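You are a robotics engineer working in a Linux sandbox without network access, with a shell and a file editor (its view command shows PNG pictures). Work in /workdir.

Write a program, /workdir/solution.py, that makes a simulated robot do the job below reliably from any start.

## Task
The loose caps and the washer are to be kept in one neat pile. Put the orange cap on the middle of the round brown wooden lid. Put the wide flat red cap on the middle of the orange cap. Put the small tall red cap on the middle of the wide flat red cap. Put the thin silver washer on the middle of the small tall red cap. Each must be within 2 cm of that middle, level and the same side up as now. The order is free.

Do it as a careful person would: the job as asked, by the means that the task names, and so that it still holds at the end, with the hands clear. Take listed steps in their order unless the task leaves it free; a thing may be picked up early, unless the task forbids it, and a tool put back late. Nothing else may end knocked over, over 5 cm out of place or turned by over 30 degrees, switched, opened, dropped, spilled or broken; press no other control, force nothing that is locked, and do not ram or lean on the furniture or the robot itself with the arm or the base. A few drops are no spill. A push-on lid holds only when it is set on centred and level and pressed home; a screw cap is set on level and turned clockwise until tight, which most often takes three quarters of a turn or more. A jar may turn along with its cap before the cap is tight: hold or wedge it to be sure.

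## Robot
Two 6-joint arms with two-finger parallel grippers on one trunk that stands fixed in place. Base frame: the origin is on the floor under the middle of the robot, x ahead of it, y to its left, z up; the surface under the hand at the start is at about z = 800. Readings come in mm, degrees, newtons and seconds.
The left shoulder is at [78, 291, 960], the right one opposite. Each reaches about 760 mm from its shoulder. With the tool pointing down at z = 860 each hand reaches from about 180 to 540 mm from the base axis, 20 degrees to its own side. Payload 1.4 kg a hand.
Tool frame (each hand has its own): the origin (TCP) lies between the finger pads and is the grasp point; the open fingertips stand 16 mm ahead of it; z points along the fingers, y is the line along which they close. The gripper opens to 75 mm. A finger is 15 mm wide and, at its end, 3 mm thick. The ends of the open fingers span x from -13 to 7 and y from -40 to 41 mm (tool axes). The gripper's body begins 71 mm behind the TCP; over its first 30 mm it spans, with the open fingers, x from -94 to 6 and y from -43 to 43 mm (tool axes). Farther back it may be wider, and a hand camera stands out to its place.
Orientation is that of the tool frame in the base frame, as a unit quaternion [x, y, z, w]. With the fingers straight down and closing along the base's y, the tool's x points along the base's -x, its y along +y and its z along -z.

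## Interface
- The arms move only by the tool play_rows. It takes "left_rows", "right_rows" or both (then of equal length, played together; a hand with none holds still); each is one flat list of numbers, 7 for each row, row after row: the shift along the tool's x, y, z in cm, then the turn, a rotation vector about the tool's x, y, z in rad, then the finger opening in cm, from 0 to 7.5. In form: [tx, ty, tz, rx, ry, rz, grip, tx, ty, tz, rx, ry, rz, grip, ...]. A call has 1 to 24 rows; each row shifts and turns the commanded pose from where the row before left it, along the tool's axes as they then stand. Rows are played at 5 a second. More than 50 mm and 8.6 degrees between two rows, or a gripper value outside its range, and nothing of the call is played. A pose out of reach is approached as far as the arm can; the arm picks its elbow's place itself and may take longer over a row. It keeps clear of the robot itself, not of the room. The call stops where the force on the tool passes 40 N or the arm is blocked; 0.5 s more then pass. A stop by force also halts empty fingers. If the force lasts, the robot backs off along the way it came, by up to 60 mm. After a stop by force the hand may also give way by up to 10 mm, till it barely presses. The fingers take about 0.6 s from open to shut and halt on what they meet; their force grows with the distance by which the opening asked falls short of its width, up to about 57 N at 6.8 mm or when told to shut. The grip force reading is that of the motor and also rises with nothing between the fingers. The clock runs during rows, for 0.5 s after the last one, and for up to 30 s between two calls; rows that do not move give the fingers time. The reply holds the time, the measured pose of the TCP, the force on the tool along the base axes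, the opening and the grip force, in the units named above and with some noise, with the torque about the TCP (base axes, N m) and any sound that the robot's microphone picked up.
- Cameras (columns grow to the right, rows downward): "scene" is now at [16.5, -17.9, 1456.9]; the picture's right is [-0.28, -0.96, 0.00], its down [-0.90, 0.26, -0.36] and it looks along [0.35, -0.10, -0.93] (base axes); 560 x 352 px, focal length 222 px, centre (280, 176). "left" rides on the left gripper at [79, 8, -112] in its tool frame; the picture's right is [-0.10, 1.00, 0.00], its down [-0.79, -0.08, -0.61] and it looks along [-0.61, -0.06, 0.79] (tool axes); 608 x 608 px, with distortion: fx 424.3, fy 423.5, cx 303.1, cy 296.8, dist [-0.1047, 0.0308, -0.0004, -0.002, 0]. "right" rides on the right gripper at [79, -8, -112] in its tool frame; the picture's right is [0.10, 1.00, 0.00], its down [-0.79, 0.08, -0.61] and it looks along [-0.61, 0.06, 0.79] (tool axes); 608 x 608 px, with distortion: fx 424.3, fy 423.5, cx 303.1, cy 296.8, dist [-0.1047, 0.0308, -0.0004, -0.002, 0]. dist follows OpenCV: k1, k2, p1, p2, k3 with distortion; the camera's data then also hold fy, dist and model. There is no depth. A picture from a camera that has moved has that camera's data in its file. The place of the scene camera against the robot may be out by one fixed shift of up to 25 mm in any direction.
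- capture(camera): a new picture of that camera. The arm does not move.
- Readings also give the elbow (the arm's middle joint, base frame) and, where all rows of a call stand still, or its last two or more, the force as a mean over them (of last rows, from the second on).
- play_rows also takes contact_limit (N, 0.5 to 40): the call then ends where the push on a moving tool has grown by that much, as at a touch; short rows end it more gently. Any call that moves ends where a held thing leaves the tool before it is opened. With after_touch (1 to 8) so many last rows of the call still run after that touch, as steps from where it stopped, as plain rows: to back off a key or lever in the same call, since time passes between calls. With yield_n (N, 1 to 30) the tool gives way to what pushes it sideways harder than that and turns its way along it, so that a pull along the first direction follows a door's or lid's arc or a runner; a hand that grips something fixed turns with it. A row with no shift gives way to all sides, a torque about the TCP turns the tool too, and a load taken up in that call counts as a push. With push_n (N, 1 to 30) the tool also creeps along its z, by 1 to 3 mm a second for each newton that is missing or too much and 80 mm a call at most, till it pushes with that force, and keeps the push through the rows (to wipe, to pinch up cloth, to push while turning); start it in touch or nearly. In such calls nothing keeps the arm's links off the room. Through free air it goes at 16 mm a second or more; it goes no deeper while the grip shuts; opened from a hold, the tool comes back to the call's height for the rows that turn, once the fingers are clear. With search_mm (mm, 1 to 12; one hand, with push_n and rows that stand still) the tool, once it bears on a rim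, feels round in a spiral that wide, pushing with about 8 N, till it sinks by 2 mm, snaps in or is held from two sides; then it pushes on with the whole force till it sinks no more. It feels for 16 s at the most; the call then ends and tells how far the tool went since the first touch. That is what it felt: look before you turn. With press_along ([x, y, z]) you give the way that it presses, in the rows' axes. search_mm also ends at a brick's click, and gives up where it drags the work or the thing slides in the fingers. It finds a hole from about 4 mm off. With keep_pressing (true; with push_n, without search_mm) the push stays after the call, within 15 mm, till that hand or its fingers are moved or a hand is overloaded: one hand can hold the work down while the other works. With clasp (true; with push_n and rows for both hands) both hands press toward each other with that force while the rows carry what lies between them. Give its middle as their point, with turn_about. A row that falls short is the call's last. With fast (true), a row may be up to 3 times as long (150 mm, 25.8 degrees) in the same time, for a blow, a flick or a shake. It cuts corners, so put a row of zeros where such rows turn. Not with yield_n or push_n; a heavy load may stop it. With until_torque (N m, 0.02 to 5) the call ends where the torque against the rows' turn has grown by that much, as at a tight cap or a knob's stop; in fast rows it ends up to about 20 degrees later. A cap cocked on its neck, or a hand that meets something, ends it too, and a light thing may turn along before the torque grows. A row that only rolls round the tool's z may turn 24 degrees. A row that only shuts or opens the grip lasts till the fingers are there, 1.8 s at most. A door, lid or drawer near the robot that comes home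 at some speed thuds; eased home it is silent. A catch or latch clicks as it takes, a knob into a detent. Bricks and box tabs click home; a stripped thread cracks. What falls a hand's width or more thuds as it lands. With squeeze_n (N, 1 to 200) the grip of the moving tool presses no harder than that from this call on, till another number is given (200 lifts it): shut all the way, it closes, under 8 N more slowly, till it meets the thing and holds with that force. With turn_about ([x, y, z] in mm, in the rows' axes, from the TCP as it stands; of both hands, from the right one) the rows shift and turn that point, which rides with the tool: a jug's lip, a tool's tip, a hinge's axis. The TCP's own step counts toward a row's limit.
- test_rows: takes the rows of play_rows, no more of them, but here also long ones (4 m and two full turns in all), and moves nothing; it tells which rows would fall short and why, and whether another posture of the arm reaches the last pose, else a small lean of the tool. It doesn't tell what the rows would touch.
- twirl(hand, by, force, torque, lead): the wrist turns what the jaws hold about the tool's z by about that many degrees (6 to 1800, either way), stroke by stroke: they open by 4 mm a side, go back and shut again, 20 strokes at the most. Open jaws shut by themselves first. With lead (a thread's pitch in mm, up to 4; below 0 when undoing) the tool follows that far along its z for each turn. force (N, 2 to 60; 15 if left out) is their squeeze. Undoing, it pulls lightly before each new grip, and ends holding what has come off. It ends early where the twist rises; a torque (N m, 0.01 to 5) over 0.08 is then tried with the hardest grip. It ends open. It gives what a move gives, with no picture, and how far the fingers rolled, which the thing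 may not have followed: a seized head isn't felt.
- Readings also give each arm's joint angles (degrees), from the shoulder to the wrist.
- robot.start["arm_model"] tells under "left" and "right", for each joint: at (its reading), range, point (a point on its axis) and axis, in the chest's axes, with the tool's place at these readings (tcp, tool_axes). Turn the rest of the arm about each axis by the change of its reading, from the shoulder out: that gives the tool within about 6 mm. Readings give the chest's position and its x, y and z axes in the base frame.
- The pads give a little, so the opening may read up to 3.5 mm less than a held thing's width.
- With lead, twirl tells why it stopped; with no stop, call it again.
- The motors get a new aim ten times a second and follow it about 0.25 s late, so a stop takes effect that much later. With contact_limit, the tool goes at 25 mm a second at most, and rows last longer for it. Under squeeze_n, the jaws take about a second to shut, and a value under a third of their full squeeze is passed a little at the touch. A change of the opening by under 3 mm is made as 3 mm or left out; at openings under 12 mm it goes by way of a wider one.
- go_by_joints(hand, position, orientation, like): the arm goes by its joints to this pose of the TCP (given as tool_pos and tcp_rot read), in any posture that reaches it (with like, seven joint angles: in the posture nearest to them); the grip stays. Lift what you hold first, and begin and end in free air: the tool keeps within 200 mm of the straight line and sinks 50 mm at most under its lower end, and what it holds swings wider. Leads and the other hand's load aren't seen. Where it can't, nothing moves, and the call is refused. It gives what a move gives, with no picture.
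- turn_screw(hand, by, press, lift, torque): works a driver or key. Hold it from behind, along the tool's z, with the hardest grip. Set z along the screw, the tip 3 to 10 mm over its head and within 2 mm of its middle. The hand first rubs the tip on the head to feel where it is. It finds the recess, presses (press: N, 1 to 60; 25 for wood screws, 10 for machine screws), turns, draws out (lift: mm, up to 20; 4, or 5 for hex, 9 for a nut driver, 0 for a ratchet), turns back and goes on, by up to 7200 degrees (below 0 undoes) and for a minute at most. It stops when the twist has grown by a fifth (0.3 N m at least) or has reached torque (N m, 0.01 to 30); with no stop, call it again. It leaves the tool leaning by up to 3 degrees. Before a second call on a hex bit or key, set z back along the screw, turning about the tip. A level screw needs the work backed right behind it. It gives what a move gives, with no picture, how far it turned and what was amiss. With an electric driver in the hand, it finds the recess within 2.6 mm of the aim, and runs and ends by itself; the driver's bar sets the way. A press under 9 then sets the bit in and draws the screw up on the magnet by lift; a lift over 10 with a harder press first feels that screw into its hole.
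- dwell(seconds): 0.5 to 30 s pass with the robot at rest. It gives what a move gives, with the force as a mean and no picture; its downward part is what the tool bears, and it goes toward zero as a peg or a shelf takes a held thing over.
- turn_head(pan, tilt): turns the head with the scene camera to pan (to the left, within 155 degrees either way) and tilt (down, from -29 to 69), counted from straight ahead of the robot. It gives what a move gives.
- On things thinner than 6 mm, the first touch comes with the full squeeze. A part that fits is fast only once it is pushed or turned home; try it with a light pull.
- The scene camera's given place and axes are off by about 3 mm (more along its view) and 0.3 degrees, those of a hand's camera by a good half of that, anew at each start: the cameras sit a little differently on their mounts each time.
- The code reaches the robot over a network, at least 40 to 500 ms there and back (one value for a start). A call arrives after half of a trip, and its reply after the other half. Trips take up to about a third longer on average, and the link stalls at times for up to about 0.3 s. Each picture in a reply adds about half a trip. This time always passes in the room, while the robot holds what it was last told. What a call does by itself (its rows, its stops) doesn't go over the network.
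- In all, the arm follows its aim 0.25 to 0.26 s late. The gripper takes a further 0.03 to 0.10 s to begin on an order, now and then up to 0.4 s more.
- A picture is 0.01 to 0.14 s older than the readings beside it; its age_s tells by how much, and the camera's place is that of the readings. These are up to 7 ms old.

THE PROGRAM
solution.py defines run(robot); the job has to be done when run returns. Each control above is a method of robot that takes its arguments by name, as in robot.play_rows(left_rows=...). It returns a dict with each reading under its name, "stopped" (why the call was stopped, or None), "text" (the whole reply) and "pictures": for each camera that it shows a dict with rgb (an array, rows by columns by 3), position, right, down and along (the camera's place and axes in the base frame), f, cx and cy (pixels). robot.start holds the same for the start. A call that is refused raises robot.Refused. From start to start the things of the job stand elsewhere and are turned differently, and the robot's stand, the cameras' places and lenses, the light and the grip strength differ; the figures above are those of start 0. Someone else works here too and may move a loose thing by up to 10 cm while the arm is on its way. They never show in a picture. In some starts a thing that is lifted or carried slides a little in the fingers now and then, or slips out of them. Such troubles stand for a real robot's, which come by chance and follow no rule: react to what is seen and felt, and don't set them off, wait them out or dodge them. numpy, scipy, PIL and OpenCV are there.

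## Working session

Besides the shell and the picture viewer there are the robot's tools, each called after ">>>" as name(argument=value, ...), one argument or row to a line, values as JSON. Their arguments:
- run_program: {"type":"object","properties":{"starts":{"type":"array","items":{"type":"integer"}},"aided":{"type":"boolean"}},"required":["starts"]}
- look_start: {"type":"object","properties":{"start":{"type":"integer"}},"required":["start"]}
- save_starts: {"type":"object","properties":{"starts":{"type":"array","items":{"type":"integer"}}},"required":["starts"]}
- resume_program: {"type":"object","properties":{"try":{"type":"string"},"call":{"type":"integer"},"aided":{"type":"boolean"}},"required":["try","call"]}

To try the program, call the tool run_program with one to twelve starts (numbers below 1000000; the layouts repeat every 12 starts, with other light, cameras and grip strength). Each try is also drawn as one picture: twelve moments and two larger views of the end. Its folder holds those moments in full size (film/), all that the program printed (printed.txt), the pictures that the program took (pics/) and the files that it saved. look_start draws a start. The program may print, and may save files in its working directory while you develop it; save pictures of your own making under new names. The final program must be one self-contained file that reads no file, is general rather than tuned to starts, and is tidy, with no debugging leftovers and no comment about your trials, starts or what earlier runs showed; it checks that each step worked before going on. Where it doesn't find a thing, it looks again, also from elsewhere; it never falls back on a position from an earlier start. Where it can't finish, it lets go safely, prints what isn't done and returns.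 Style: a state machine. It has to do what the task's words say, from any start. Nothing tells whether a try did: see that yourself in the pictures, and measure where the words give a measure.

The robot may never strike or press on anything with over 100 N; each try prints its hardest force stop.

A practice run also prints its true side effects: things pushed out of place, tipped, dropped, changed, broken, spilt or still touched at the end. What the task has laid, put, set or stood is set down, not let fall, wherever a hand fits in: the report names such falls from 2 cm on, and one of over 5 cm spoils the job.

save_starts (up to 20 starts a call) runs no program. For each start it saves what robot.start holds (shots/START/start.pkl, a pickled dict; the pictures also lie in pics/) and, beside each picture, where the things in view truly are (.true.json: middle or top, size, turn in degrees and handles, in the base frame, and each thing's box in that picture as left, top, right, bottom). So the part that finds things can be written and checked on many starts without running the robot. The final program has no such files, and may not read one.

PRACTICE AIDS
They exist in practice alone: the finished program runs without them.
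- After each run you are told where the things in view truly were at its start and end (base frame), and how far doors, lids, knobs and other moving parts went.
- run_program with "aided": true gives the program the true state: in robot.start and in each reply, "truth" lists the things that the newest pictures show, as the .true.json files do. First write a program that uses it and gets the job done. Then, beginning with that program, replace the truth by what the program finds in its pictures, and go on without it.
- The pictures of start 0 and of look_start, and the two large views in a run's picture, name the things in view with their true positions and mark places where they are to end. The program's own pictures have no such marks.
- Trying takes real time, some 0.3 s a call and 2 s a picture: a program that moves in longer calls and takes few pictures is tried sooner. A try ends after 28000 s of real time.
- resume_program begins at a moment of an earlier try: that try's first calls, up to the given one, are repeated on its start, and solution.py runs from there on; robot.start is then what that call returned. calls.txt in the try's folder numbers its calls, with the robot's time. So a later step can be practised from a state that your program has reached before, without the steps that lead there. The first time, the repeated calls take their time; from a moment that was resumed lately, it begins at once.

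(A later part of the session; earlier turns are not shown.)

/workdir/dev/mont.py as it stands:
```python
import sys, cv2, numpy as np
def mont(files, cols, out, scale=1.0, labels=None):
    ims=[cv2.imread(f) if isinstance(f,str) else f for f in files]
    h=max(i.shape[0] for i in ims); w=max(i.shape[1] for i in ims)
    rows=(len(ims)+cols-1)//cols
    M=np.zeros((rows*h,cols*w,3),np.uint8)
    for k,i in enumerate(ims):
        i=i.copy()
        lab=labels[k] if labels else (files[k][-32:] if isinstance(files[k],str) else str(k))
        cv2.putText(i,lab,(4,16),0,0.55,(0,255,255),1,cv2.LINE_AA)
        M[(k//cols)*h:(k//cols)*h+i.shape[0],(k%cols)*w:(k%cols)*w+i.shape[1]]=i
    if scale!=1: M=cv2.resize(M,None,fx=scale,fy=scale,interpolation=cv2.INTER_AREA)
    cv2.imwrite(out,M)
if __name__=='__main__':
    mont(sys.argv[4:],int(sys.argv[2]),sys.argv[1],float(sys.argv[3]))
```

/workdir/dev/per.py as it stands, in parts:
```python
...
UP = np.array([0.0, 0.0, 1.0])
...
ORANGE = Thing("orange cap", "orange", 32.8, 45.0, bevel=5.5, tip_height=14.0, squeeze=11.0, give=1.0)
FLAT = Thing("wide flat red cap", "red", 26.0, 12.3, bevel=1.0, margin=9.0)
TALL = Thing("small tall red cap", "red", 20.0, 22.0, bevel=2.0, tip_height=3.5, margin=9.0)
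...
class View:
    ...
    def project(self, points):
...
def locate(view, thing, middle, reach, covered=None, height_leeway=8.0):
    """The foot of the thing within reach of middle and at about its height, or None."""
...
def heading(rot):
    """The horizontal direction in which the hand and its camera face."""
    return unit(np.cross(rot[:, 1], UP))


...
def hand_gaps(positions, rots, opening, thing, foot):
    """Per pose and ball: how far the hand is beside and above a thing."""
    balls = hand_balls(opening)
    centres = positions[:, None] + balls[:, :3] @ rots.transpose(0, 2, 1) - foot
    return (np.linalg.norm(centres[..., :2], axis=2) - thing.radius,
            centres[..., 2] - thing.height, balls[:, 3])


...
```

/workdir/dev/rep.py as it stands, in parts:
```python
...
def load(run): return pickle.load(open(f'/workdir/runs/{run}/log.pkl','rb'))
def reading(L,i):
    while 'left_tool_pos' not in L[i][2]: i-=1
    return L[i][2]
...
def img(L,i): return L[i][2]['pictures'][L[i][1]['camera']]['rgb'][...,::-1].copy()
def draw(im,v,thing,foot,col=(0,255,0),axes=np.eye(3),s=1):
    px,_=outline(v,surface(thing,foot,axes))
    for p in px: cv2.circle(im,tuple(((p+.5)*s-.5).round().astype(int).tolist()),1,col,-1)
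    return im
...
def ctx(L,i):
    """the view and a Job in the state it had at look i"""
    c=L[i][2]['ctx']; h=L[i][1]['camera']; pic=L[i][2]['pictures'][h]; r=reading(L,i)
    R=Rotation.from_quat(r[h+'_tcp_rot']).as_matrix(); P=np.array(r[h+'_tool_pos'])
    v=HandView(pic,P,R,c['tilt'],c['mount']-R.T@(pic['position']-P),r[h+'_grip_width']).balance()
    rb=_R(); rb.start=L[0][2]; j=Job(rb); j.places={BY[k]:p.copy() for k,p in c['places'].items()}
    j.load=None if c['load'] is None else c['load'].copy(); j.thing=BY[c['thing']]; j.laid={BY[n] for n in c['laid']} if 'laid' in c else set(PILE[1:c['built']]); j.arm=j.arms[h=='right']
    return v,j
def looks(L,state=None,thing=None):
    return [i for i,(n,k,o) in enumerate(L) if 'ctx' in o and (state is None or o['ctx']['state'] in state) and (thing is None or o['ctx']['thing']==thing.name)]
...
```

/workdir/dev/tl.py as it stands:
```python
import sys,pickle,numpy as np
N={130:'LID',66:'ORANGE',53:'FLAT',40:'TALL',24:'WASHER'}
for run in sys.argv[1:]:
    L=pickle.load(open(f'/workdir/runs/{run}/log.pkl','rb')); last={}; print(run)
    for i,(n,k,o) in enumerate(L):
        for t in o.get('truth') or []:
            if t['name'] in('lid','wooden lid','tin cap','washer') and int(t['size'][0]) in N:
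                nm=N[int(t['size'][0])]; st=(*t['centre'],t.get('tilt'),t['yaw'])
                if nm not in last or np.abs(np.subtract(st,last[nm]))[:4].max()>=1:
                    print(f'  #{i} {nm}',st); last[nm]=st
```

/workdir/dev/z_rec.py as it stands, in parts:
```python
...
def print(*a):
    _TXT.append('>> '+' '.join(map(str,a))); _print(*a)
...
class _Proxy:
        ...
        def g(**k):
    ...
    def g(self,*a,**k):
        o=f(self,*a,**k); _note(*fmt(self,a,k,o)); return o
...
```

>>> run_program(
  starts=[0,1,2,6,9,10],
  aided=true,
)

```text
start 0: the program ran to its end; ended at 217 s after 141 calls; force stops 0; side effects: none; picture: runs/011_start0/film.png
truly, at the start (base frame, mm): lid middle [500.0, -50.0, 823.0], turned -90.0 degrees; wooden lid middle [315.0, 65.0, 819.0], turned 80.0 degrees; tin cap middle [440.0, 200.0, 806.0], turned -90.0 degrees; lid middle [480.0, 90.0, 811.0], turned -90.0 degrees; washer middle [342.0, -246.0, 801.0], turned 25.0 degrees; brake pad middle [538.0, -355.0, 806.0], turned -120.0 degrees; screwdriver middle [581.0, -216.0, 810.0], turned 150.0 degrees; oily cotton waste middle [639.0, 273.0, 819.0]; flanged cup middle [711.0, -65.0, 905.0], turned -82.0 degrees; valve body middle [711.0, -65.0, 841.0], turned -70.0 degrees
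truly, at the end (base frame, mm): lid middle [313.0, 64.0, 861.0], turned -65.0 degrees; wooden lid middle [315.0, 65.0, 819.0], turned 80.0 degrees; tin cap middle [309.0, 65.0, 889.0], turned -117.0 degrees; lid middle [309.0, 65.0, 906.0], turned -20.0 degrees; washer middle [306.0, 65.0, 919.0], turned 64.0 degrees; brake pad middle [538.0, -355.0, 806.0], turned -120.0 degrees; wire brush middle [515.0, -550.0, 820.0], turned -86.0 degrees; degreaser spray trigger middle [527.0, -716.0, 1025.0], turned to -0.0 degrees (shut 0.0, open 20.0); pale cotton waste middle [616.0, 474.0, 825.0]; nut middle [614.0, -565.0, 818.0], turned -50.0 degrees; degreaser spray middle [540.0, -750.0, 935.0], turned -70.0 degrees
truly, parts that move: degreaser spray trigger turns from 0 (shut) to 20 (open) degrees: -0 at the start, -0 to -0 on the way, -0 at the end
The orange cap lies 2 mm from the middle of the wooden lid.
The wide flat red cap lies 3 mm from the middle of the orange cap.
The small tall red cap lies 1 mm from the middle of the wide flat red cap.
The washer lies 5 mm from the middle of the small tall red cap.

start 1: the program ran to its end; ended at 228 s after 147 calls; force stops 0; side effects: none; picture: runs/011_start1/film.png
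truly, at the start (base frame, mm): lid middle [500.0, -100.0, 823.0], turned -90.0 degrees; wooden lid middle [302.0, -151.0, 819.0], turned 26.0 degrees; tin cap middle [440.0, 150.0, 806.0], turned -90.0 degrees; lid middle [480.0, 40.0, 811.0], turned -90.0 degrees; washer middle [416.0, -89.0, 801.0], turned -38.0 degrees; brake pad middle [538.0, -405.0, 806.0], turned -120.0 degrees; screwdriver middle [581.0, -266.0, 810.0], turned 150.0 degrees; flanged cup middle [711.0, -115.0, 905.0], turned -82.0 degrees; oily cotton waste middle [639.0, 223.0, 819.0]; flake of brake lining middle [548.0, 345.0, 801.0], turned -82.0 degrees
truly, at the end (base frame, mm): lid middle [294.0, -157.0, 861.0], turned -85.0 degrees; wooden lid middle [302.0, -151.0, 819.0], turned 26.0 degrees; tin cap middle [294.0, -156.0, 889.0], turned -131.0 degrees; lid middle [295.0, -155.0, 906.0], turned -43.0 degrees; washer middle [297.0, -156.0, 919.0], turned 16.0 degrees; brake pad middle [538.0, -405.0, 806.0], turned -120.0 degrees; wire brush middle [515.0, -600.0, 820.0], turned -86.0 degrees; pale cotton waste middle [616.0, 424.0, 825.0]; degreaser spray trigger middle [527.0, -766.0, 1025.0], turned to -0.0 degrees (shut 0.0, open 20.0); screwdriver middle [581.0, -266.0, 810.0], turned 150.0 degrees; nut middle [614.0, -615.0, 818.0], turned -50.0 degrees
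truly, parts that move: degreaser spray trigger turns from 0 (shut) to 20 (open) degrees: -0 at the start, -0 to -0 on the way, -0 at the end
The orange cap lies 6 mm from the middle of the wooden lid.
The wide flat red cap lies 3 mm from the middle of the orange cap.
The small tall red cap lies 1 mm from the middle of the wide flat red cap.
The washer lies 4 mm from the middle of the small tall red cap.

start 2: the program ran to its end; ended at 500 s after 306 calls; force stops 0; side effects: none; picture: runs/011_start2/film.png
truly, at the start (base frame, mm): lid middle [550.0, -50.0, 823.0], turned -90.0 degrees; wooden lid middle [321.0, 28.0, 819.0], turned -18.0 degrees; tin cap middle [490.0, 200.0, 806.0], turned -90.0 degrees; lid middle [530.0, 90.0, 811.0], turned -90.0 degrees; washer middle [343.0, -148.0, 801.0], turned 19.0 degrees; brake pad middle [588.0, -355.0, 806.0], turned -120.0 degrees; screwdriver middle [631.0, -216.0, 810.0], turned 150.0 degrees
truly, at the end (base frame, mm): lid middle [319.0, 26.0, 861.0], turned -66.0 degrees; wooden lid middle [321.0, 28.0, 819.0], turned -18.0 degrees; tin cap middle [317.0, 28.0, 889.0], turned -138.0 degrees; lid middle [375.0, -105.0, 811.0], turned -88.0 degrees; washer middle [375.0, -101.0, 823.0], turned 19.0 degrees; brake pad middle [588.0, -355.0, 806.0], turned -120.0 degrees; wire brush middle [565.0, -550.0, 820.0], turned -86.0 degrees
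small tall red cap: the fingers did not meet the bench where it should be
small tall red cap: the fingers did not meet the bench where it should be
small tall red cap: the fingers did not meet the bench where it should be
small tall red cap: the fingers did not meet the bench where it should be
small tall red cap: the fingers did not meet the bench where it should be
small tall red cap: the fingers did not meet the bench where it should be
small tall red cap: the fingers did not meet the bench where it should be
small tall red cap: the fingers did not meet the bench where it should be
small tall red cap: the fingers did not meet the bench where it should be
The orange cap lies 5 mm from the middle of the wooden lid.
The wide flat red cap lies 1 mm from the middle of the orange cap.
Not done: the small tall red cap is not on the middle of the wide flat red cap.
The washer lies 3 mm from the middle of the small tall red cap.

start 6: the program ran to its end; ended at 195 s after 141 calls; force stops 0; side effects: none; picture: runs/011_start6/film.png
truly, at the start (base frame, mm): lid middle [500.0, -150.0, 823.0], turned -90.0 degrees; wooden lid middle [307.0, -19.0, 819.0], turned -47.0 degrees; tin cap middle [440.0, 100.0, 806.0], turned -90.0 degrees; lid middle [480.0, -10.0, 811.0], turned -90.0 degrees; washer middle [274.0, -252.0, 801.0], turned 147.0 degrees; brake pad middle [538.0, -455.0, 806.0], turned -120.0 degrees; screwdriver middle [581.0, -316.0, 810.0], turned 150.0 degrees; flanged cup middle [711.0, -165.0, 905.0], turned -82.0 degrees; oily cotton waste middle [639.0, 173.0, 819.0]; valve body middle [710.0, -165.0, 841.0], turned -70.0 degrees; brake pad middle [665.0, -428.0, 806.0], turned 173.0 degrees
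truly, at the end (base frame, mm): lid middle [304.0, -20.0, 861.0], turned -63.0 degrees; wooden lid middle [307.0, -19.0, 819.0], turned -47.0 degrees; tin cap middle [302.0, -20.0, 889.0], turned -113.0 degrees; lid middle [303.0, -18.0, 906.0], turned -80.0 degrees; washer middle [303.0, -15.0, 919.0], turned 174.0 degrees; brake pad middle [538.0, -455.0, 806.0], turned -120.0 degrees; wire brush middle [515.0, -650.0, 820.0], turned -86.0 degrees; pale cotton waste middle [616.0, 374.0, 825.0]; screwdriver middle [581.0, -316.0, 810.0], turned 150.0 degrees
The orange cap lies 2 mm from the middle of the wooden lid.
The wide flat red cap lies 2 mm from the middle of the orange cap.
The small tall red cap lies 1 mm from the middle of the wide flat red cap.
The washer lies 5 mm from the middle of the small tall red cap.

start 9: the program ran to its end; ended at 298 s after 196 calls; force stops 0; side effects: oil tin/cap doesn't lie flat; picture: runs/011_start9/film.png
truly, at the start (base frame, mm): lid middle [500.0, -150.0, 823.0], turned -90.0 degrees; wooden lid middle [345.0, -74.0, 819.0], turned 38.0 degrees; tin cap middle [440.0, 100.0, 806.0], turned -90.0 degrees; lid middle [480.0, -10.0, 811.0], turned -90.0 degrees; washer middle [258.0, -219.0, 801.0], turned -96.0 degrees; brake pad middle [538.0, -455.0, 806.0], turned -120.0 degrees; wire brush middle [515.0, -650.0, 820.0], turned -86.0 degrees; oily cotton waste middle [639.0, 173.0, 819.0]; degreaser spray trigger middle [527.0, -816.0, 1025.0], turned to -0.0 degrees (shut 0.0, open 20.0)
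truly, at the end (base frame, mm): lid middle [341.0, -65.0, 861.0], turned -57.0 degrees; wooden lid middle [343.0, -62.0, 819.0], turned 51.0 degrees; tin cap middle [346.0, 16.0, 825.0], turned 154.0 degrees; lid middle [340.0, -61.0, 894.0], turned -80.0 degrees; washer middle [341.0, -62.0, 907.0], turned -77.0 degrees; brake pad middle [538.0, -455.0, 806.0], turned -120.0 degrees; pale cotton waste middle [616.0, 374.0, 825.0]; wire brush middle [515.0, -650.0, 820.0], turned -86.0 degrees; screwdriver middle [581.0, -316.0, 810.0], turned 150.0 degrees
truly, parts that move: degreaser spray trigger turns from 0 (shut) to 20 (open) degrees: -0 at the start, -0 to -0 on the way, -0 at the end
small tall red cap: it did not come to rest where it should
The orange cap lies 1 mm from the middle of the wooden lid.
The wide flat red cap lies 2 mm from the middle of the orange cap.
The small tall red cap lies 1 mm from the middle of the wide flat red cap.
The washer lies 8 mm from the middle of the small tall red cap.

start 10: the program ran to its end; ended at 481 s after 309 calls; force stops 0; side effects: none; picture: runs/011_start10/film.png
truly, at the start (base frame, mm): lid middle [550.0, -50.0, 823.0], turned -90.0 degrees; wooden lid middle [326.0, 50.0, 819.0], turned 132.0 degrees; tin cap middle [490.0, 200.0, 806.0], turned -90.0 degrees; lid middle [530.0, 90.0, 811.0], turned -90.0 degrees; washer middle [482.0, -170.0, 801.0], turned -89.0 degrees; wire brush middle [565.0, -550.0, 820.0], turned -86.0 degrees; brake pad middle [588.0, -355.0, 806.0], turned -120.0 degrees
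truly, at the end (base frame, mm): lid middle [321.0, 44.0, 861.0], turned -65.0 degrees; wooden lid middle [326.0, 50.0, 819.0], turned 132.0 degrees; tin cap middle [320.0, 45.0, 889.0], turned -122.0 degrees; lid middle [461.0, -117.0, 811.0], turned -108.0 degrees; washer middle [461.0, -118.0, 823.0], turned -89.0 degrees; wire brush middle [565.0, -550.0, 820.0], turned -86.0 degrees; brake pad middle [588.0, -355.0, 806.0], turned -120.0 degrees; degreaser spray trigger middle [577.0, -716.0, 1025.0], turned to -0.0 degrees (shut 0.0, open 20.0)
truly, parts that move: degreaser spray trigger turns from 0 (shut) to 20 (open) degrees: -0 at the start, -0 to -0 on the way, -0 at the end
small tall red cap: the fingers did not meet the bench where it should be
small tall red cap: the fingers did not meet the bench where it should be
small tall red cap: the fingers did not meet the bench where it should be
small tall red cap: the fingers did not meet the bench where it should be
small tall red cap: the fingers did not meet the bench where it should be
small tall red cap: the fingers did not meet the bench where it should be
small tall red cap: the fingers did not meet the bench where it should be
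small tall red cap: the fingers did not meet the bench where it should be
small tall red cap: the fingers did not meet the bench where it should be
The orange cap lies 10 mm from the middle of the wooden lid.
The wide flat red cap lies 0 mm from the middle of the orange cap.
Not done: the small tall red cap is not on the middle of the wide flat red cap.
The washer lies 4 mm from the middle of the small tall red cap.
```

```bash
cd /workdir; n=$(grep -n "did not meet" runs/011_start2/trace.txt | head -1 | cut -d: -f1); sed -n "$((n-50)),$((n+2))p" runs/011_start2/trace.txt | cut -c1-150; echo; python3 dev/tl.py 011_start9 | cut -c1-100; grep -n "plan\|==\|>>" runs/011_start9/trace.txt | sed -n 18,75p | cut -c1-130
```

```text
    fit washer [375.3 -90.7 825.8] d [ 0.6  0.4 -0.4] 0.76 0.94
    load [ 0.2  0.3 19.7]
    fit tall [375.4 -93.2 791.9] d [ 1.4  1.8 -1.3] 0.64 1.00
    stack small tall red cap seen ['small tall red cap']
  #107 t148.5 r n2 [376.2, -92.2, 838.3] w 22.8 gf 14.3 Fz 3.0 
      err [0.4 1.2 0.7] [ 0.1 -0.2 -0.2] 
  #108 t150.2 r n1 [376.2, -92.3, 838.0] w 23.0 gf 11.7 Fz 3.3 
      err [ 0.  -0.1  3.2] [-0.1 -0.  -0.1] 
  #109 t151.0 r n1 [376.1, -92.5, 838.3] w 23.0 gf 12.4 Fz 2.9 
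  #110 t151.8 r n1 [375.5, -92.7, 839.3] w 23.0 gf 11.9 Fz -0.7 
      err [-0.6 -0.2 -0.5] [-0.1  0.2 -0. ] 
  #111 t153.4 r n4 [375.1, -92.7, 839.2] w 36.0 gf 0.1 Fz 0.4 
  #112 t154.6 r n3 [375.3, -93.3, 858.9] w 36.0 gf 0.1 Fz -2.4 
      err [ 0.2 -0.6 -2.8] [-0.4  0.1  0. ] 
== SET_DOWN -> CHOOSE [washer]
== CHOOSE -> INSPECT [washer]
  #113 t157.2 r n10 [333.6, -120.2, 873.3] w 74.9 gf 0.1 Fz 3.4 
      err [-0.4 -0.3  1.9] [ 0.3 -0.3 -0. ] 
  #114 capture {'camera': 'right'}
    fit tall [379.5 -92.4 798.7] d [-4.9 -2.2  6.7] 0.83 0.83
    fit washer [378.7 -89.7 822.2] d [-1.2 -0.1  1.5] 1.00 1.00
    stack washer seen ['small tall red cap', 'washer']
== INSPECT -> CHOOSE [washer]
== CHOOSE -> APPROACH [small tall red cap]
    plan right lean 5 yaw -12.0 goal [307.8  19.5 896.5] wide flat red cap
  #115 t162.2 r n16 [361.5, -133.0, 941.1] w 57.1 gf 0.1 Fz -0.6 
      err [-0.2  1.6 -0.2] [-0.1 -0.1  0.4] 
  #116 capture {'camera': 'right'}
    stack wooden lid seen []
    fit tall [376.7 -99.1 792.7] d [ 1.2  0.2 -7.3] 1.00 1.00
  #117 t163.8 r n4 [373.6, -99.2, 876.9] w 57.1 gf 0.1 Fz 2.0 
      err [ 0.3 -0.8  1.3] [ 0.2 -0.  -0.1] 
  #118 capture {'camera': 'right'}
    tilt True [-1.3  2.4 -1.8] mount [0.6 1.3 1.8]
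    fit tall [376.8 -96.7 793.8] d [-0.9 -1.6  1.1] 1.00 1.00
    plan right lean 5 yaw -12.3 goal [307.8  19.5 896.5] wide flat red cap
== APPROACH -> GRASP [small tall red cap]
  #119 t166.4 r n4 [374.8, -97.1, 838.6] w 57.1 gf 0.1 Fz 0.2 
      err [-1.6 -0.5 -3.2] [-0.1  0.5  0.1] 
  #120 capture {'camera': 'right'}
    fit tall [376.  -97.4 793.9] d [-0.8 -0.7  0.2] 1.00 1.00
  #121 t167.8 r n3 [377.1, -95.7, 824.5] w 57.1 gf 0.2 Fz 1.8 
      err [1.5 1.7 2.5] [ 0.3 -0.1 -0.3] 
  #122 t168.9 r n2 [375.3, -97.3, 817.8] w 57.1 gf 0.1 Fz 4.0 
      err [-0.3  0.1  0.8] [-0.1 -0.1 -0. ] 
  #123 t169.7 r n1 [375.5, -97.6, 817.7] w 56.9 gf 0.1 Fz 4.1 
      err [ 0.2 -0.3  3.4] [ 0.  0. -0.] 
  #124 t170.5 r n1 [375.5, -97.5, 817.4] w 56.9 gf 0.0 Fz 7.1 
      err [0.  0.1 3.2] [ 0.  0. -0.] 
  #125 t171.3 r n1 [375.4, -97.5, 818.0] w 56.9 gf 0.1 Fz 2.2 
>> small tall red cap: the fingers did not meet the bench where it should be
  #126 t172.7 r n4 [375.4, -97.5, 817.9] w 57.1 gf 0.1 Fz 4.1 
  #127 t174.3 r n5 [374.0, -98.6, 853.5] w 57.1 gf 0.1 Fz -3.0 

011_start9
  #0 ORANGE (500.0, -150.0, 823.0, 0, -90.0)
  #0 LID (345.0, -74.0, 819.0, 0, 38.0)
  #0 FLAT (440.0, 100.0, 806.0, 0, -90.0)
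  #0 TALL (480.0, -10.0, 811.0, 0, -90.0)
  #0 WASHER (258.0, -219.0, 801.0, 0, -96.0)
  #16 ORANGE (500.0, -151.0, 823.0, 0, -90.0)
  #17 ORANGE (498.0, -152.0, 834.0, 1, -90.0)
  #19 ORANGE (355.0, -61.0, 910.0, 1, -70.0)
  #21 ORANGE (341.0, -77.0, 880.0, 1, -70.0)
  #23 ORANGE (343.0, -76.0, 867.0, 1, -70.0)
  #24 ORANGE (342.0, -77.0, 862.0, 1, -70.0)
  #25 ORANGE (342.0, -76.0, 861.0, 1, -70.0)
  #27 ORANGE (342.0, -76.0, 861.0, 0, -70.0)
  #43 FLAT (439.0, 98.0, 806.0, 0, -90.0)
  #44 FLAT (437.0, 100.0, 818.0, 1, -90.0)
  #45 FLAT (437.0, 100.0, 819.0, 1, -90.0)
  #46 FLAT (351.0, -58.0, 930.0, 1, -113.0)
  #48 FLAT (343.0, -75.0, 905.0, 1, -113.0)
  #50 FLAT (341.0, -74.0, 895.0, 1, -113.0)
  #51 FLAT (341.0, -75.0, 891.0, 1, -113.0)
  #52 FLAT (341.0, -75.0, 890.0, 1, -113.0)
  #54 FLAT (341.0, -75.0, 892.0, 1, -113.0)
  #55 FLAT (341.0, -75.0, 889.0, 0, -113.0)
  #71 TALL (480.0, -9.0, 811.0, 0, -90.0)
  #72 TALL (478.0, -7.0, 818.0, 1, -90.0)
  #74 TALL (273.0, -177.0, 861.0, 0, -99.0)
  #75 TALL (273.0, -178.0, 847.0, 0, -99.0)
  #77 TALL (306.0, -210.0, 812.0, 3, -100.0)
  #79 TALL (306.0, -212.0, 812.0, 2, -100.0)
  #81 TALL (306.0, -212.0, 811.0, 1, -100.0)
  #83 TALL (312.0, -222.0, 822.0, 2, -100.0)
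  #85 TALL (311.0, -221.0, 825.0, 2, -100.0)
  #86 TALL (311.0, -221.0, 820.0, 2, -100.0)
  #87 TALL (311.0, -221.0, 812.0, 1, -100.0)
  #88 TALL (310.0, -219.0, 825.0, 2, -100.0)
  #89 TALL (311.0, -221.0, 842.0, 3, -100.0)
  #90 TALL (310.0, -218.0, 835.0, 1, -100.0)
  #92 ORANGE (341.0, -65.0, 861.0, 0, -57.0)
  #92 LID (343.0, -62.0, 819.0, 0, 51.0)
  #92 FLAT (339.0, -64.0, 889.0, 0, -100.0)
  #92 TALL (469.0, -28.0, 824.0, 2, -90.0)
  #93 TALL (479.0, -14.0, 824.0, 2, -90.0)
  #95 TALL (485.0, -11.0, 826.0, 2, -90.0)
  #97 TALL (481.0, -9.0, 817.0, 1, -90.0)
  #99 TALL (482.0, -9.0, 814.0, 1, -90.0)
  #100 TALL (482.0, -9.0, 811.0, 1, -90.0)
  #103 TALL (482.0, -9.0, 811.0, 0, -90.0)
  #125 TALL (480.0, -8.0, 819.0, 1, -90.0)
  #127 TALL (279.0, -181.0, 843.0, 1, -98.0)
  #128 TALL (280.0, -184.0, 851.0, 1, -98.0)
  #130 TALL (314.0, -214.0, 831.0, 1, -98.0)
  #132 TALL (313.0, -211.0, 816.0, 1, -99.0)
  #133 TALL (313.0, -211.0, 811.0, 0, -99.0)
  #138 FLAT (346.0, 16.0, 825.0, 112, 155.0)
  #151 WASHER (258.0, -221.0, 801.0, 0, -97.0)
  #152 WASHER (260.0, -221.0, 815.0, 0, -97.0)
  #153 WASHER (260.0, -220.0, 815.0, 0, -97.0)
  #154 WASHER (259.0, -221.0, 830.0, 0, -97.0)
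  #155 WASHER (314.0, -209.0, 830.0, 0, -97.0)
  #156 WASHER (314.0, -209.0, 831.0, 0, -97.0)
  #157 WASHER (313.0, -212.0, 823.0, 0, -97.0)
  #158 WASHER (313.0, -212.0, 823.0, 1, -97.0)
  #160 WASHER (314.0, -212.0, 825.0, 0, -97.0)
  #161 WASHER (314.0, -212.0, 823.0, 0, -97.0)
  #178 TALL (312.0, -211.0, 825.0, 0, -99.0)
  #178 WASHER (312.0, -212.0, 838.0, 0, -97.0)
  #180 TALL (345.0, -66.0, 948.0, 0, -79.0)
  #180 WASHER (347.0, -66.0, 961.0, 0, -77.0)
  #181 TALL (345.0, -65.0, 948.0, 0, -79.0)
  #182 TALL (339.0, -64.0, 919.0, 1, -79.0)
  #182 WASHER (340.0, -65.0, 931.0, 1, -77.0)
  #184 TALL (340.0, -61.0, 912.0, 1, -80.0)
  #184 WASHER (341.0, -62.0, 924.0, 1, -77.0)
  #185 TALL (340.0, -61.0, 908.0, 1, -80.0)
  #185 WASHER (341.0, -62.0, 921.0, 1, -77.0)
  #186 TALL (339.0, -61.0, 906.0, 1, -80.0)
  #186 WASHER (341.0, -62.0, 918.0, 1, -77.0)
  #187 TALL (339.0, -62.0, 902.0, 1, -80.0)
  #187 WASHER (340.0, -63.0, 914.0, 1, -77.0)
  #188 TALL (339.0, -62.0, 898.0, 1, -80.0)
  #188 WASHER (341.0, -62.0, 910.0, 1, -77.0)
  #189 TALL (339.0, -62.0, 896.0, 1, -80.0)
  #189 WASHER (341.0, -62.0, 908.0, 1, -77.0)
  #190 ORANGE (341.0, -65.0, 860.0, 0, -57.0)
  #190 FLAT (346.0, 16.0, 825.0, 113, 155.0)
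  #190 TALL (340.0, -61.0, 894.0, 1, -80.0)
  #190 WASHER (341.0, -62.0, 906.0, 1, -77.0)
  #192 ORANGE (341.0, -65.0, 861.0, 0, -57.0)
  #192 TALL (340.0, -61.0, 894.0, 0, -80.0)
  #192 WASHER (341.0, -62.0, 907.0, 0, -77.0)
142:== CHOOSE -> INSPECT [wide flat red cap]
150:== INSPECT -> CHOOSE [wide flat red cap]
151:== CHOOSE -> APPROACH [small tall red cap]
152:    plan left lean 25 yaw -34.1 goal [ 330. -220.  800.] washer
163:    plan left lean 25 yaw -37.9 goal [ 330. -220.  800.] washer
164:== APPROACH -> GRASP [small tall red cap]
186:== GRASP -> CARRY [small tall red cap]
195:== CARRY -> SET_DOWN [small tall red cap]
223:>> small tall red cap: it did not come to rest where it should
226:== RECOVER -> CARRY [small tall red cap]
232:== CARRY -> SET_DOWN [small tall red cap]
259:== SET_DOWN -> SURVEY [small tall red cap]
265:== SURVEY -> CHOOSE [small tall red cap]
266:== CHOOSE -> INSPECT [wide flat red cap]
274:== INSPECT -> CHOOSE [wide flat red cap]
275:== CHOOSE -> APPROACH [small tall red cap]
276:    plan left lean 25 yaw -34.1 goal [ 330. -205.  800.] washer
289:    plan left lean 25 yaw -37.7 goal [ 330. -205.  800.] washer
290:== APPROACH -> GRASP [small tall red cap]
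312:== GRASP -> CARRY [small tall red cap]
321:== CARRY -> SET_DOWN [small tall red cap]
337:== SET_DOWN -> CHOOSE [small tall red cap]
338:== CHOOSE -> APPROACH [washer]
339:    plan right lean 0 yaw 17.2 goal [ 303.6 -234.2  832.4] small tall red cap
355:    plan right lean 0 yaw 6.8 goal [ 314.4 -213.7  819.1] small tall red cap
356:== APPROACH -> GRASP [washer]
376:== GRASP -> CARRY [washer]
379:== CARRY -> SET_DOWN [washer]
397:== SET_DOWN -> CHOOSE [washer]
398:== CHOOSE -> INSPECT [washer]
405:== INSPECT -> CHOOSE [washer]
406:== CHOOSE -> APPROACH [small tall red cap]
407:    plan right lean 5 yaw 18.7 goal [342.  -65.6 892.3] wide flat red cap
419:    plan right lean 5 yaw 19.1 goal [343.5 -69.6 892.1] wide flat red cap
420:== APPROACH -> GRASP [small tall red cap]
442:== GRASP -> CARRY [small tall red cap]
452:== CARRY -> SET_DOWN [small tall red cap]
480:== SET_DOWN -> CHOOSE [small tall red cap]
481:== CHOOSE -> INSPECT [washer]
491:== INSPECT -> CHOOSE [washer]
492:== CHOOSE -> FINISH [washer]
495:>> The orange cap lies 1 mm from the middle of the wooden lid.
496:>> The wide flat red cap lies 2 mm from the middle of the orange cap.
497:>> The small tall red cap lies 1 mm from the middle of the wide flat red cap.
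498:>> The washer lies 8 mm from the middle of the small tall red cap.
```

View /workdir/runs/011_start9/film.png

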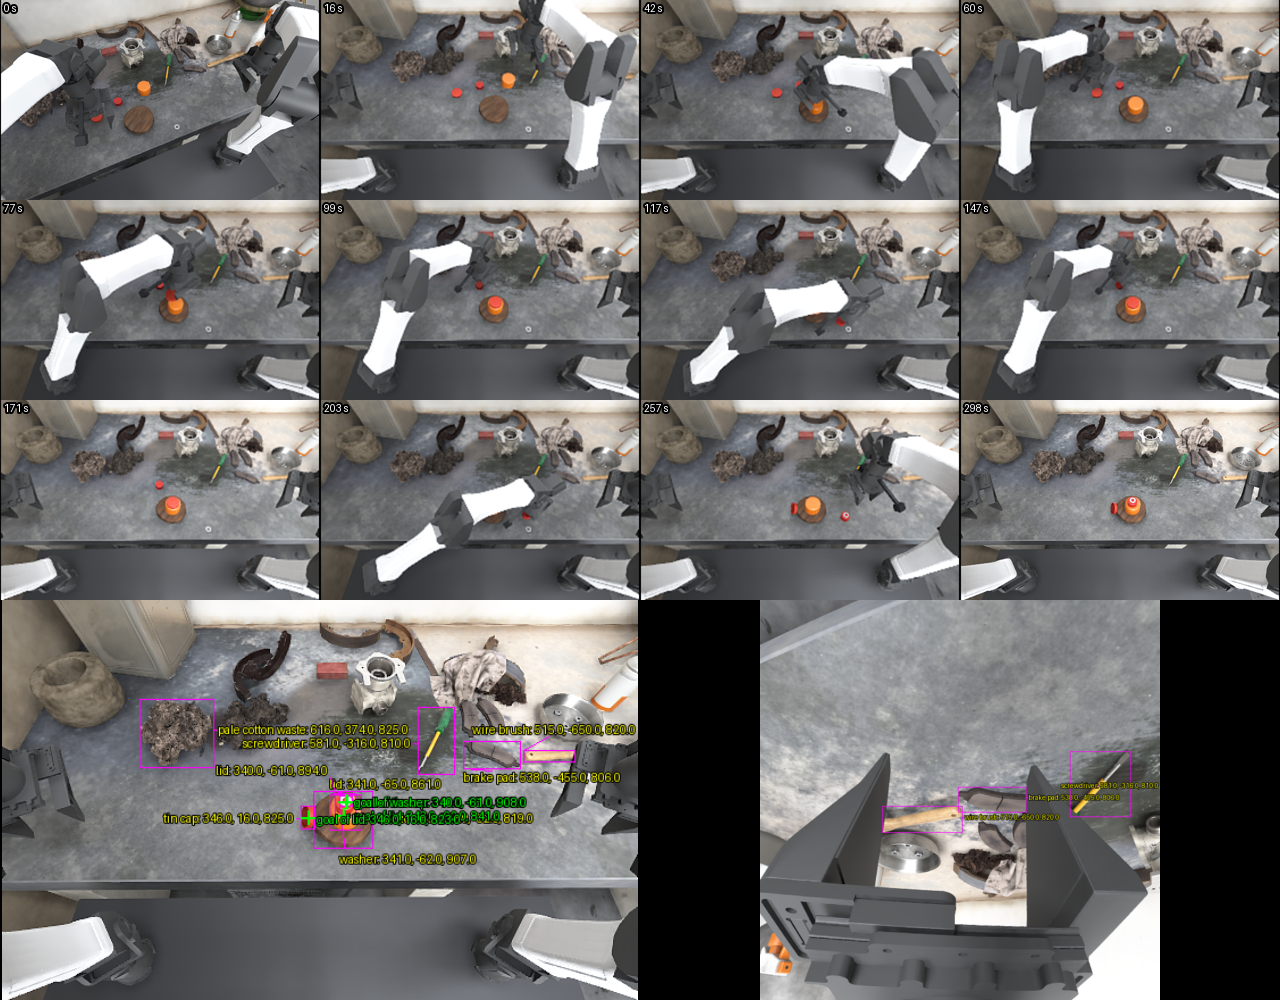

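```bash
cd /workdir; sed -n '186,232p;312,337p' runs/011_start9/trace.txt | grep -v "fit\|load" | cut -c1-130; cd dev; cat > t13.py <<'E'
from rep import *
L=load('011_start9')
for i in (74,75,77,83,85,87,89,90,127,128,130,133,135,136):
    r=reading(L,i); R=Rotation.from_quat(r['left_tcp_rot']).as_matrix(); P=np.array(r['left_tool_pos'])
    for t,f in ((FLAT,np.array([341,-75,883.])),(ORANGE,np.array([342,-76,838.]))):
        b,a,rad=hand_gaps(P[None],R[None],40,t,f); g=np.hypot(b.clip(0),a.clip(0))-rad
        print(i,t.name[:4],P,'yaw',np.degrees(np.arctan2(*heading(R)[1::-1])).round(),'gap',g.min().round(1),g.argmin(),end=' | ')
    print(r['left_contact_force'],r['left_elbow'])
ims=[]
L=load('011_start2')
for i in looks(L,thing=TALL)[:12]:
    v,j=ctx(L,i)
    if TALL not in j.places: continue
    f=locate(v,TALL,j.places[TALL],30)
    if f is None: continue
    p=v.project(f+11*UP).round().astype(int); S=3
    im=cv2.resize(img(L,i),None,fx=S,fy=S,interpolation=cv2.INTER_CUBIC); draw(im,v,TALL,f,s=S)
    m=cv2.resize((v.signals['red']*255).astype(np.uint8),None,fx=S,fy=S); m=cv2.cvtColor(m,cv2.COLOR_GRAY2BGR); draw(m,v,TALL,f,s=S)
    sl=np.s_[max(0,(p[1]-75)*S):(p[1]+75)*S,(p[0]-75)*S:(p[0]+75)*S]
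    ims+=[im[sl],m[sl]]; print(i,f)
mont(ims[:12],4,'/tmp/a.png',0.8,labels=['']*12)
E
python3 t13.py
```

```text
== GRASP -> CARRY [small tall red cap]
  #74 t116.7 l n24 [261.7, -200.9, 885.5] w 38.5 gf 14.9 Fz 2.3 
  #75 t118.0 l n3 [262.8, -201.2, 871.9] w 38.5 gf 15.6 Fz 1.0 
      err [-0.2  0.9  4. ] [-0.4 -0.5  0.3] 
  #76 capture {'camera': 'left'}
    stack washer seen ['washer']
== CARRY -> SET_DOWN [small tall red cap]
  #77 t120.9 l n7 [305.9, -251.9, 866.2] w 38.5 gf 15.1 Fz 0.5 ['left hand out of reach, approached as far as the arm can: row 7 (
      err [ 0.  -1.4 14.4] [-2.  -1.  -0.3] 
  #78 capture {'camera': 'left'}
  #79 t122.8 l n2 [300.9, -241.9, 837.7] w 38.5 gf 15.3 Fz 0.4 
      err [-3.8  6.4 -9.6] [1.7 0.9 0.2] 
  #80 capture {'camera': 'left'}
  #81 t124.2 l n2 [300.3, -239.5, 828.2] w 38.5 gf 15.3 Fz -0.3 ['left hand out of reach, approached as far as the arm can: row 1 
      err [ -4.1  10.5 -24. ] [2.9 1.5 0.1] 
  #82 capture {'camera': 'left'}
  #83 t126.0 l n3 [304.3, -250.0, 850.1] w 38.5 gf 15.3 Fz -1.1 
      err [ 0.7 -2.9  2. ] [-0.8 -0.5  0.1] 
  #84 capture {'camera': 'left'}
  #85 t127.6 l n2 [305.4, -250.9, 849.7] w 38.5 gf 15.1 Fz 0.1 
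      err [ 0.5 -0.2  8.6] [-0.7 -0.2  0. ] 
  #86 t128.6 l n1 [304.7, -248.7, 841.6] w 38.5 gf 14.7 Fz -2.1 
      err [-0.7  2.2 -4.6] [0.9 0.4 0. ] 
  #87 t129.6 l n1 [308.1, -255.9, 850.3] w 38.5 gf 15.0 Fz 0.2 
      err [ 3.4 -7.2 12.2] [-2.2 -0.9 -0.1] 
  #88 t130.5 l n1 [305.5, -249.8, 852.6] w 38.5 gf 15.3 Fz -0.2 
>> small tall red cap: it did not come to rest where it should
  #89 t131.6 l n2 [305.1, -248.5, 865.3] w 38.5 gf 15.3 Fz -1.8 
      err [-0.4  1.3 -1.3] [-0.3 -0.1 -0.1] 
== RECOVER -> CARRY [small tall red cap]
  #90 t132.8 l n24 [304.7, -247.9, 863.5] w 38.5 gf 15.4 Fz -1.0 ['left hand out of reach, approached as far as the arm can: row 1
      err [-164.7 -231.1   -1.9] [-0.6 -0.4 -9.7] 
  #91 capture {'camera': 'left'}
== CARRY -> SET_DOWN [small tall red cap]
== GRASP -> CARRY [small tall red cap]
  #127 t199.1 l n24 [264.8, -201.3, 864.8] w 38.7 gf 14.7 Fz 0.0 
  #128 t200.2 l n2 [266.1, -203.8, 873.7] w 38.7 gf 14.0 Fz -2.3 
      err [ 3.2 -1.6  5.8] [-0.5 -0.7  0.2] 
  #129 capture {'camera': 'left'}
    stack washer seen ['washer']
== CARRY -> SET_DOWN [small tall red cap]
  #130 t202.8 l n6 [302.9, -232.8, 852.8] w 38.7 gf 14.6 Fz -0.9 
      err [ 1.  -0.5  3.1] [-0.4 -0.3  0.3] 
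  #131 capture {'camera': 'left'}
  #132 t204.6 l n3 [300.7, -230.8, 837.7] w 38.7 gf 14.6 Fz 0.5 
      err [-0.7  1.1 -2.2] [ 0.4  0.5 -0.4] 
  #133 t205.6 l n1 [301.4, -231.2, 833.5] w 38.7 gf 15.0 Fz 2.7 
      err [ 0.7 -0.4 -0.7] [-0.   0.   0.1] 
  #134 t206.6 l n1 [300.8, -231.5, 833.0] w 38.7 gf 14.8 Fz 3.9 
      err [-0.6 -0.3  3. ] [-0.  -0.1  0. ] 
  #135 t207.5 l n1 [300.7, -231.2, 833.0] w 38.7 gf 14.8 Fz 1.4 
  #136 t209.6 l n4 [300.9, -231.2, 832.9] w 51.7 gf 0.0 Fz 2.2 
  #137 t211.2 l n4 [301.3, -232.4, 878.3] w 51.7 gf 0.2 Fz -1.3 
      err [ 0.4 -1.2  6.9] [-0.8 -0.3 -0.2] 
== SET_DOWN -> CHOOSE [small tall red cap]
74 wide [ 261.7 -200.9  885.5] yaw -48.0 gap 69.7 7 | 74 oran [ 261.7 -200.9  885.5] yaw -48.0 gap 69.8 7 | [0.8, -0.8, 2.3] [135.0, 105.1, 1144.0]
75 wide [ 262.8 -201.2  871.9] yaw -47.0 gap 64.3 7 | 75 oran [ 262.8 -201.2  871.9] yaw -47.0 gap 62.6 7 | [2.0, -4.9, 1.0] [137.1, 103.2, 1142.1]
77 wide [ 305.9 -251.9  866.2] yaw -48.0 gap 79.6 1 | 77 oran [ 305.9 -251.9  866.2] yaw -48.0 gap 77.3 1 | [-4.8, 9.7, 0.5] [167.0, 54.0, 1049.1]
83 wide [ 304.3 -250.   850.1] yaw -48.0 gap 78.3 1 | 83 oran [ 304.3 -250.   850.1] yaw -48.0 gap 74.5 1 | [0.0, -1.8, -1.1] [166.8, 52.0, 1044.9]
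85 wide [ 305.4 -250.9  849.7] yaw -48.0 gap 77.4 1 | 85 oran [ 305.4 -250.9  849.7] yaw -48.0 gap 73.7 1 | [0.1, -0.6, 0.1] [169.8, 46.8, 1025.9]
87 wide [ 308.1 -255.9  850.3] yaw -48.0 gap 77.1 1 | 87 oran [ 308.1 -255.9  850.3] yaw -48.0 gap 73.0 1 | [-0.5, 0.8, 0.2] [170.0, 48.0, 1028.0]
89 wide [ 305.1 -248.5  865.3] yaw -48.0 gap 79.8 1 | 89 oran [ 305.1 -248.5  865.3] yaw -48.0 gap 77.9 1 | [1.1, -2.1, -1.8] [169.8, 48.0, 1031.0]
90 wide [ 304.7 -247.9  863.5] yaw -48.0 gap 79.8 1 | 90 oran [ 304.7 -247.9  863.5] yaw -48.0 gap 77.7 1 | [-0.3, -1.1, -1.0] [169.8, 48.0, 1031.0]
127 wide [ 264.8 -201.3  864.8] yaw -47.0 gap 61.5 7 | 127 oran [ 264.8 -201.3  864.8] yaw -47.0 gap 58.7 7 | [0.1, 0.0, 0.0] [138.0, 100.0, 1138.9]
128 wide [ 266.1 -203.8  873.7] yaw -47.0 gap 65.0 7 | 128 oran [ 266.1 -203.8  873.7] yaw -47.0 gap 63.5 7 | [-0.9, 4.8, -2.3] [137.9, 101.1, 1139.0]
130 wide [ 302.9 -232.8  852.8] yaw -47.0 gap 72.9 7 | 130 oran [ 302.9 -232.8  852.8] yaw -47.0 gap 67.2 7 | [-4.4, 10.0, -0.9] [163.0, 68.9, 1084.0]
133 wide [ 301.4 -231.2  833.5] yaw -47.0 gap 64.4 5 | 133 oran [ 301.4 -231.2  833.5] yaw -47.0 gap 63.9 5 | [2.5, -5.0, 2.7] [164.1, 66.8, 1080.2]
135 wide [ 300.7 -231.2  833. ] yaw -47.0 gap 64.3 5 | 135 oran [ 300.7 -231.2  833. ] yaw -47.0 gap 63.7 5 | [-1.6, 2.7, 1.4] [163.1, 66.9, 1081.2]
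136 wide [ 300.9 -231.2  832.9] yaw -47.0 gap 64.2 5 | 136 oran [ 300.9 -231.2  832.9] yaw -47.0 gap 63.6 5 | [0.8, -1.9, 2.2] [163.1, 66.9, 1081.2]Traceback (most recent call last):
  File "/workdir/dev/t13.py", line 12, in <module>
    v,j=ctx(L,i)
        ~~~^^^^^
  File "/workdir/dev/rep.py", line 30, in ctx
    rb=_R(); rb.start=L[0][2]; j=Job(rb); j.places={BY[k]:p.copy() for k,p in c['places'].items()}
                                 ~~~^^^^
  File "/workdir/dev/per.py", line 759, in __init__
    self.troubles = (Mishap, robot.Refused)
                             ^^^^^^^^^^^^^
AttributeError: '_R' object has no attribute 'Refused'
```

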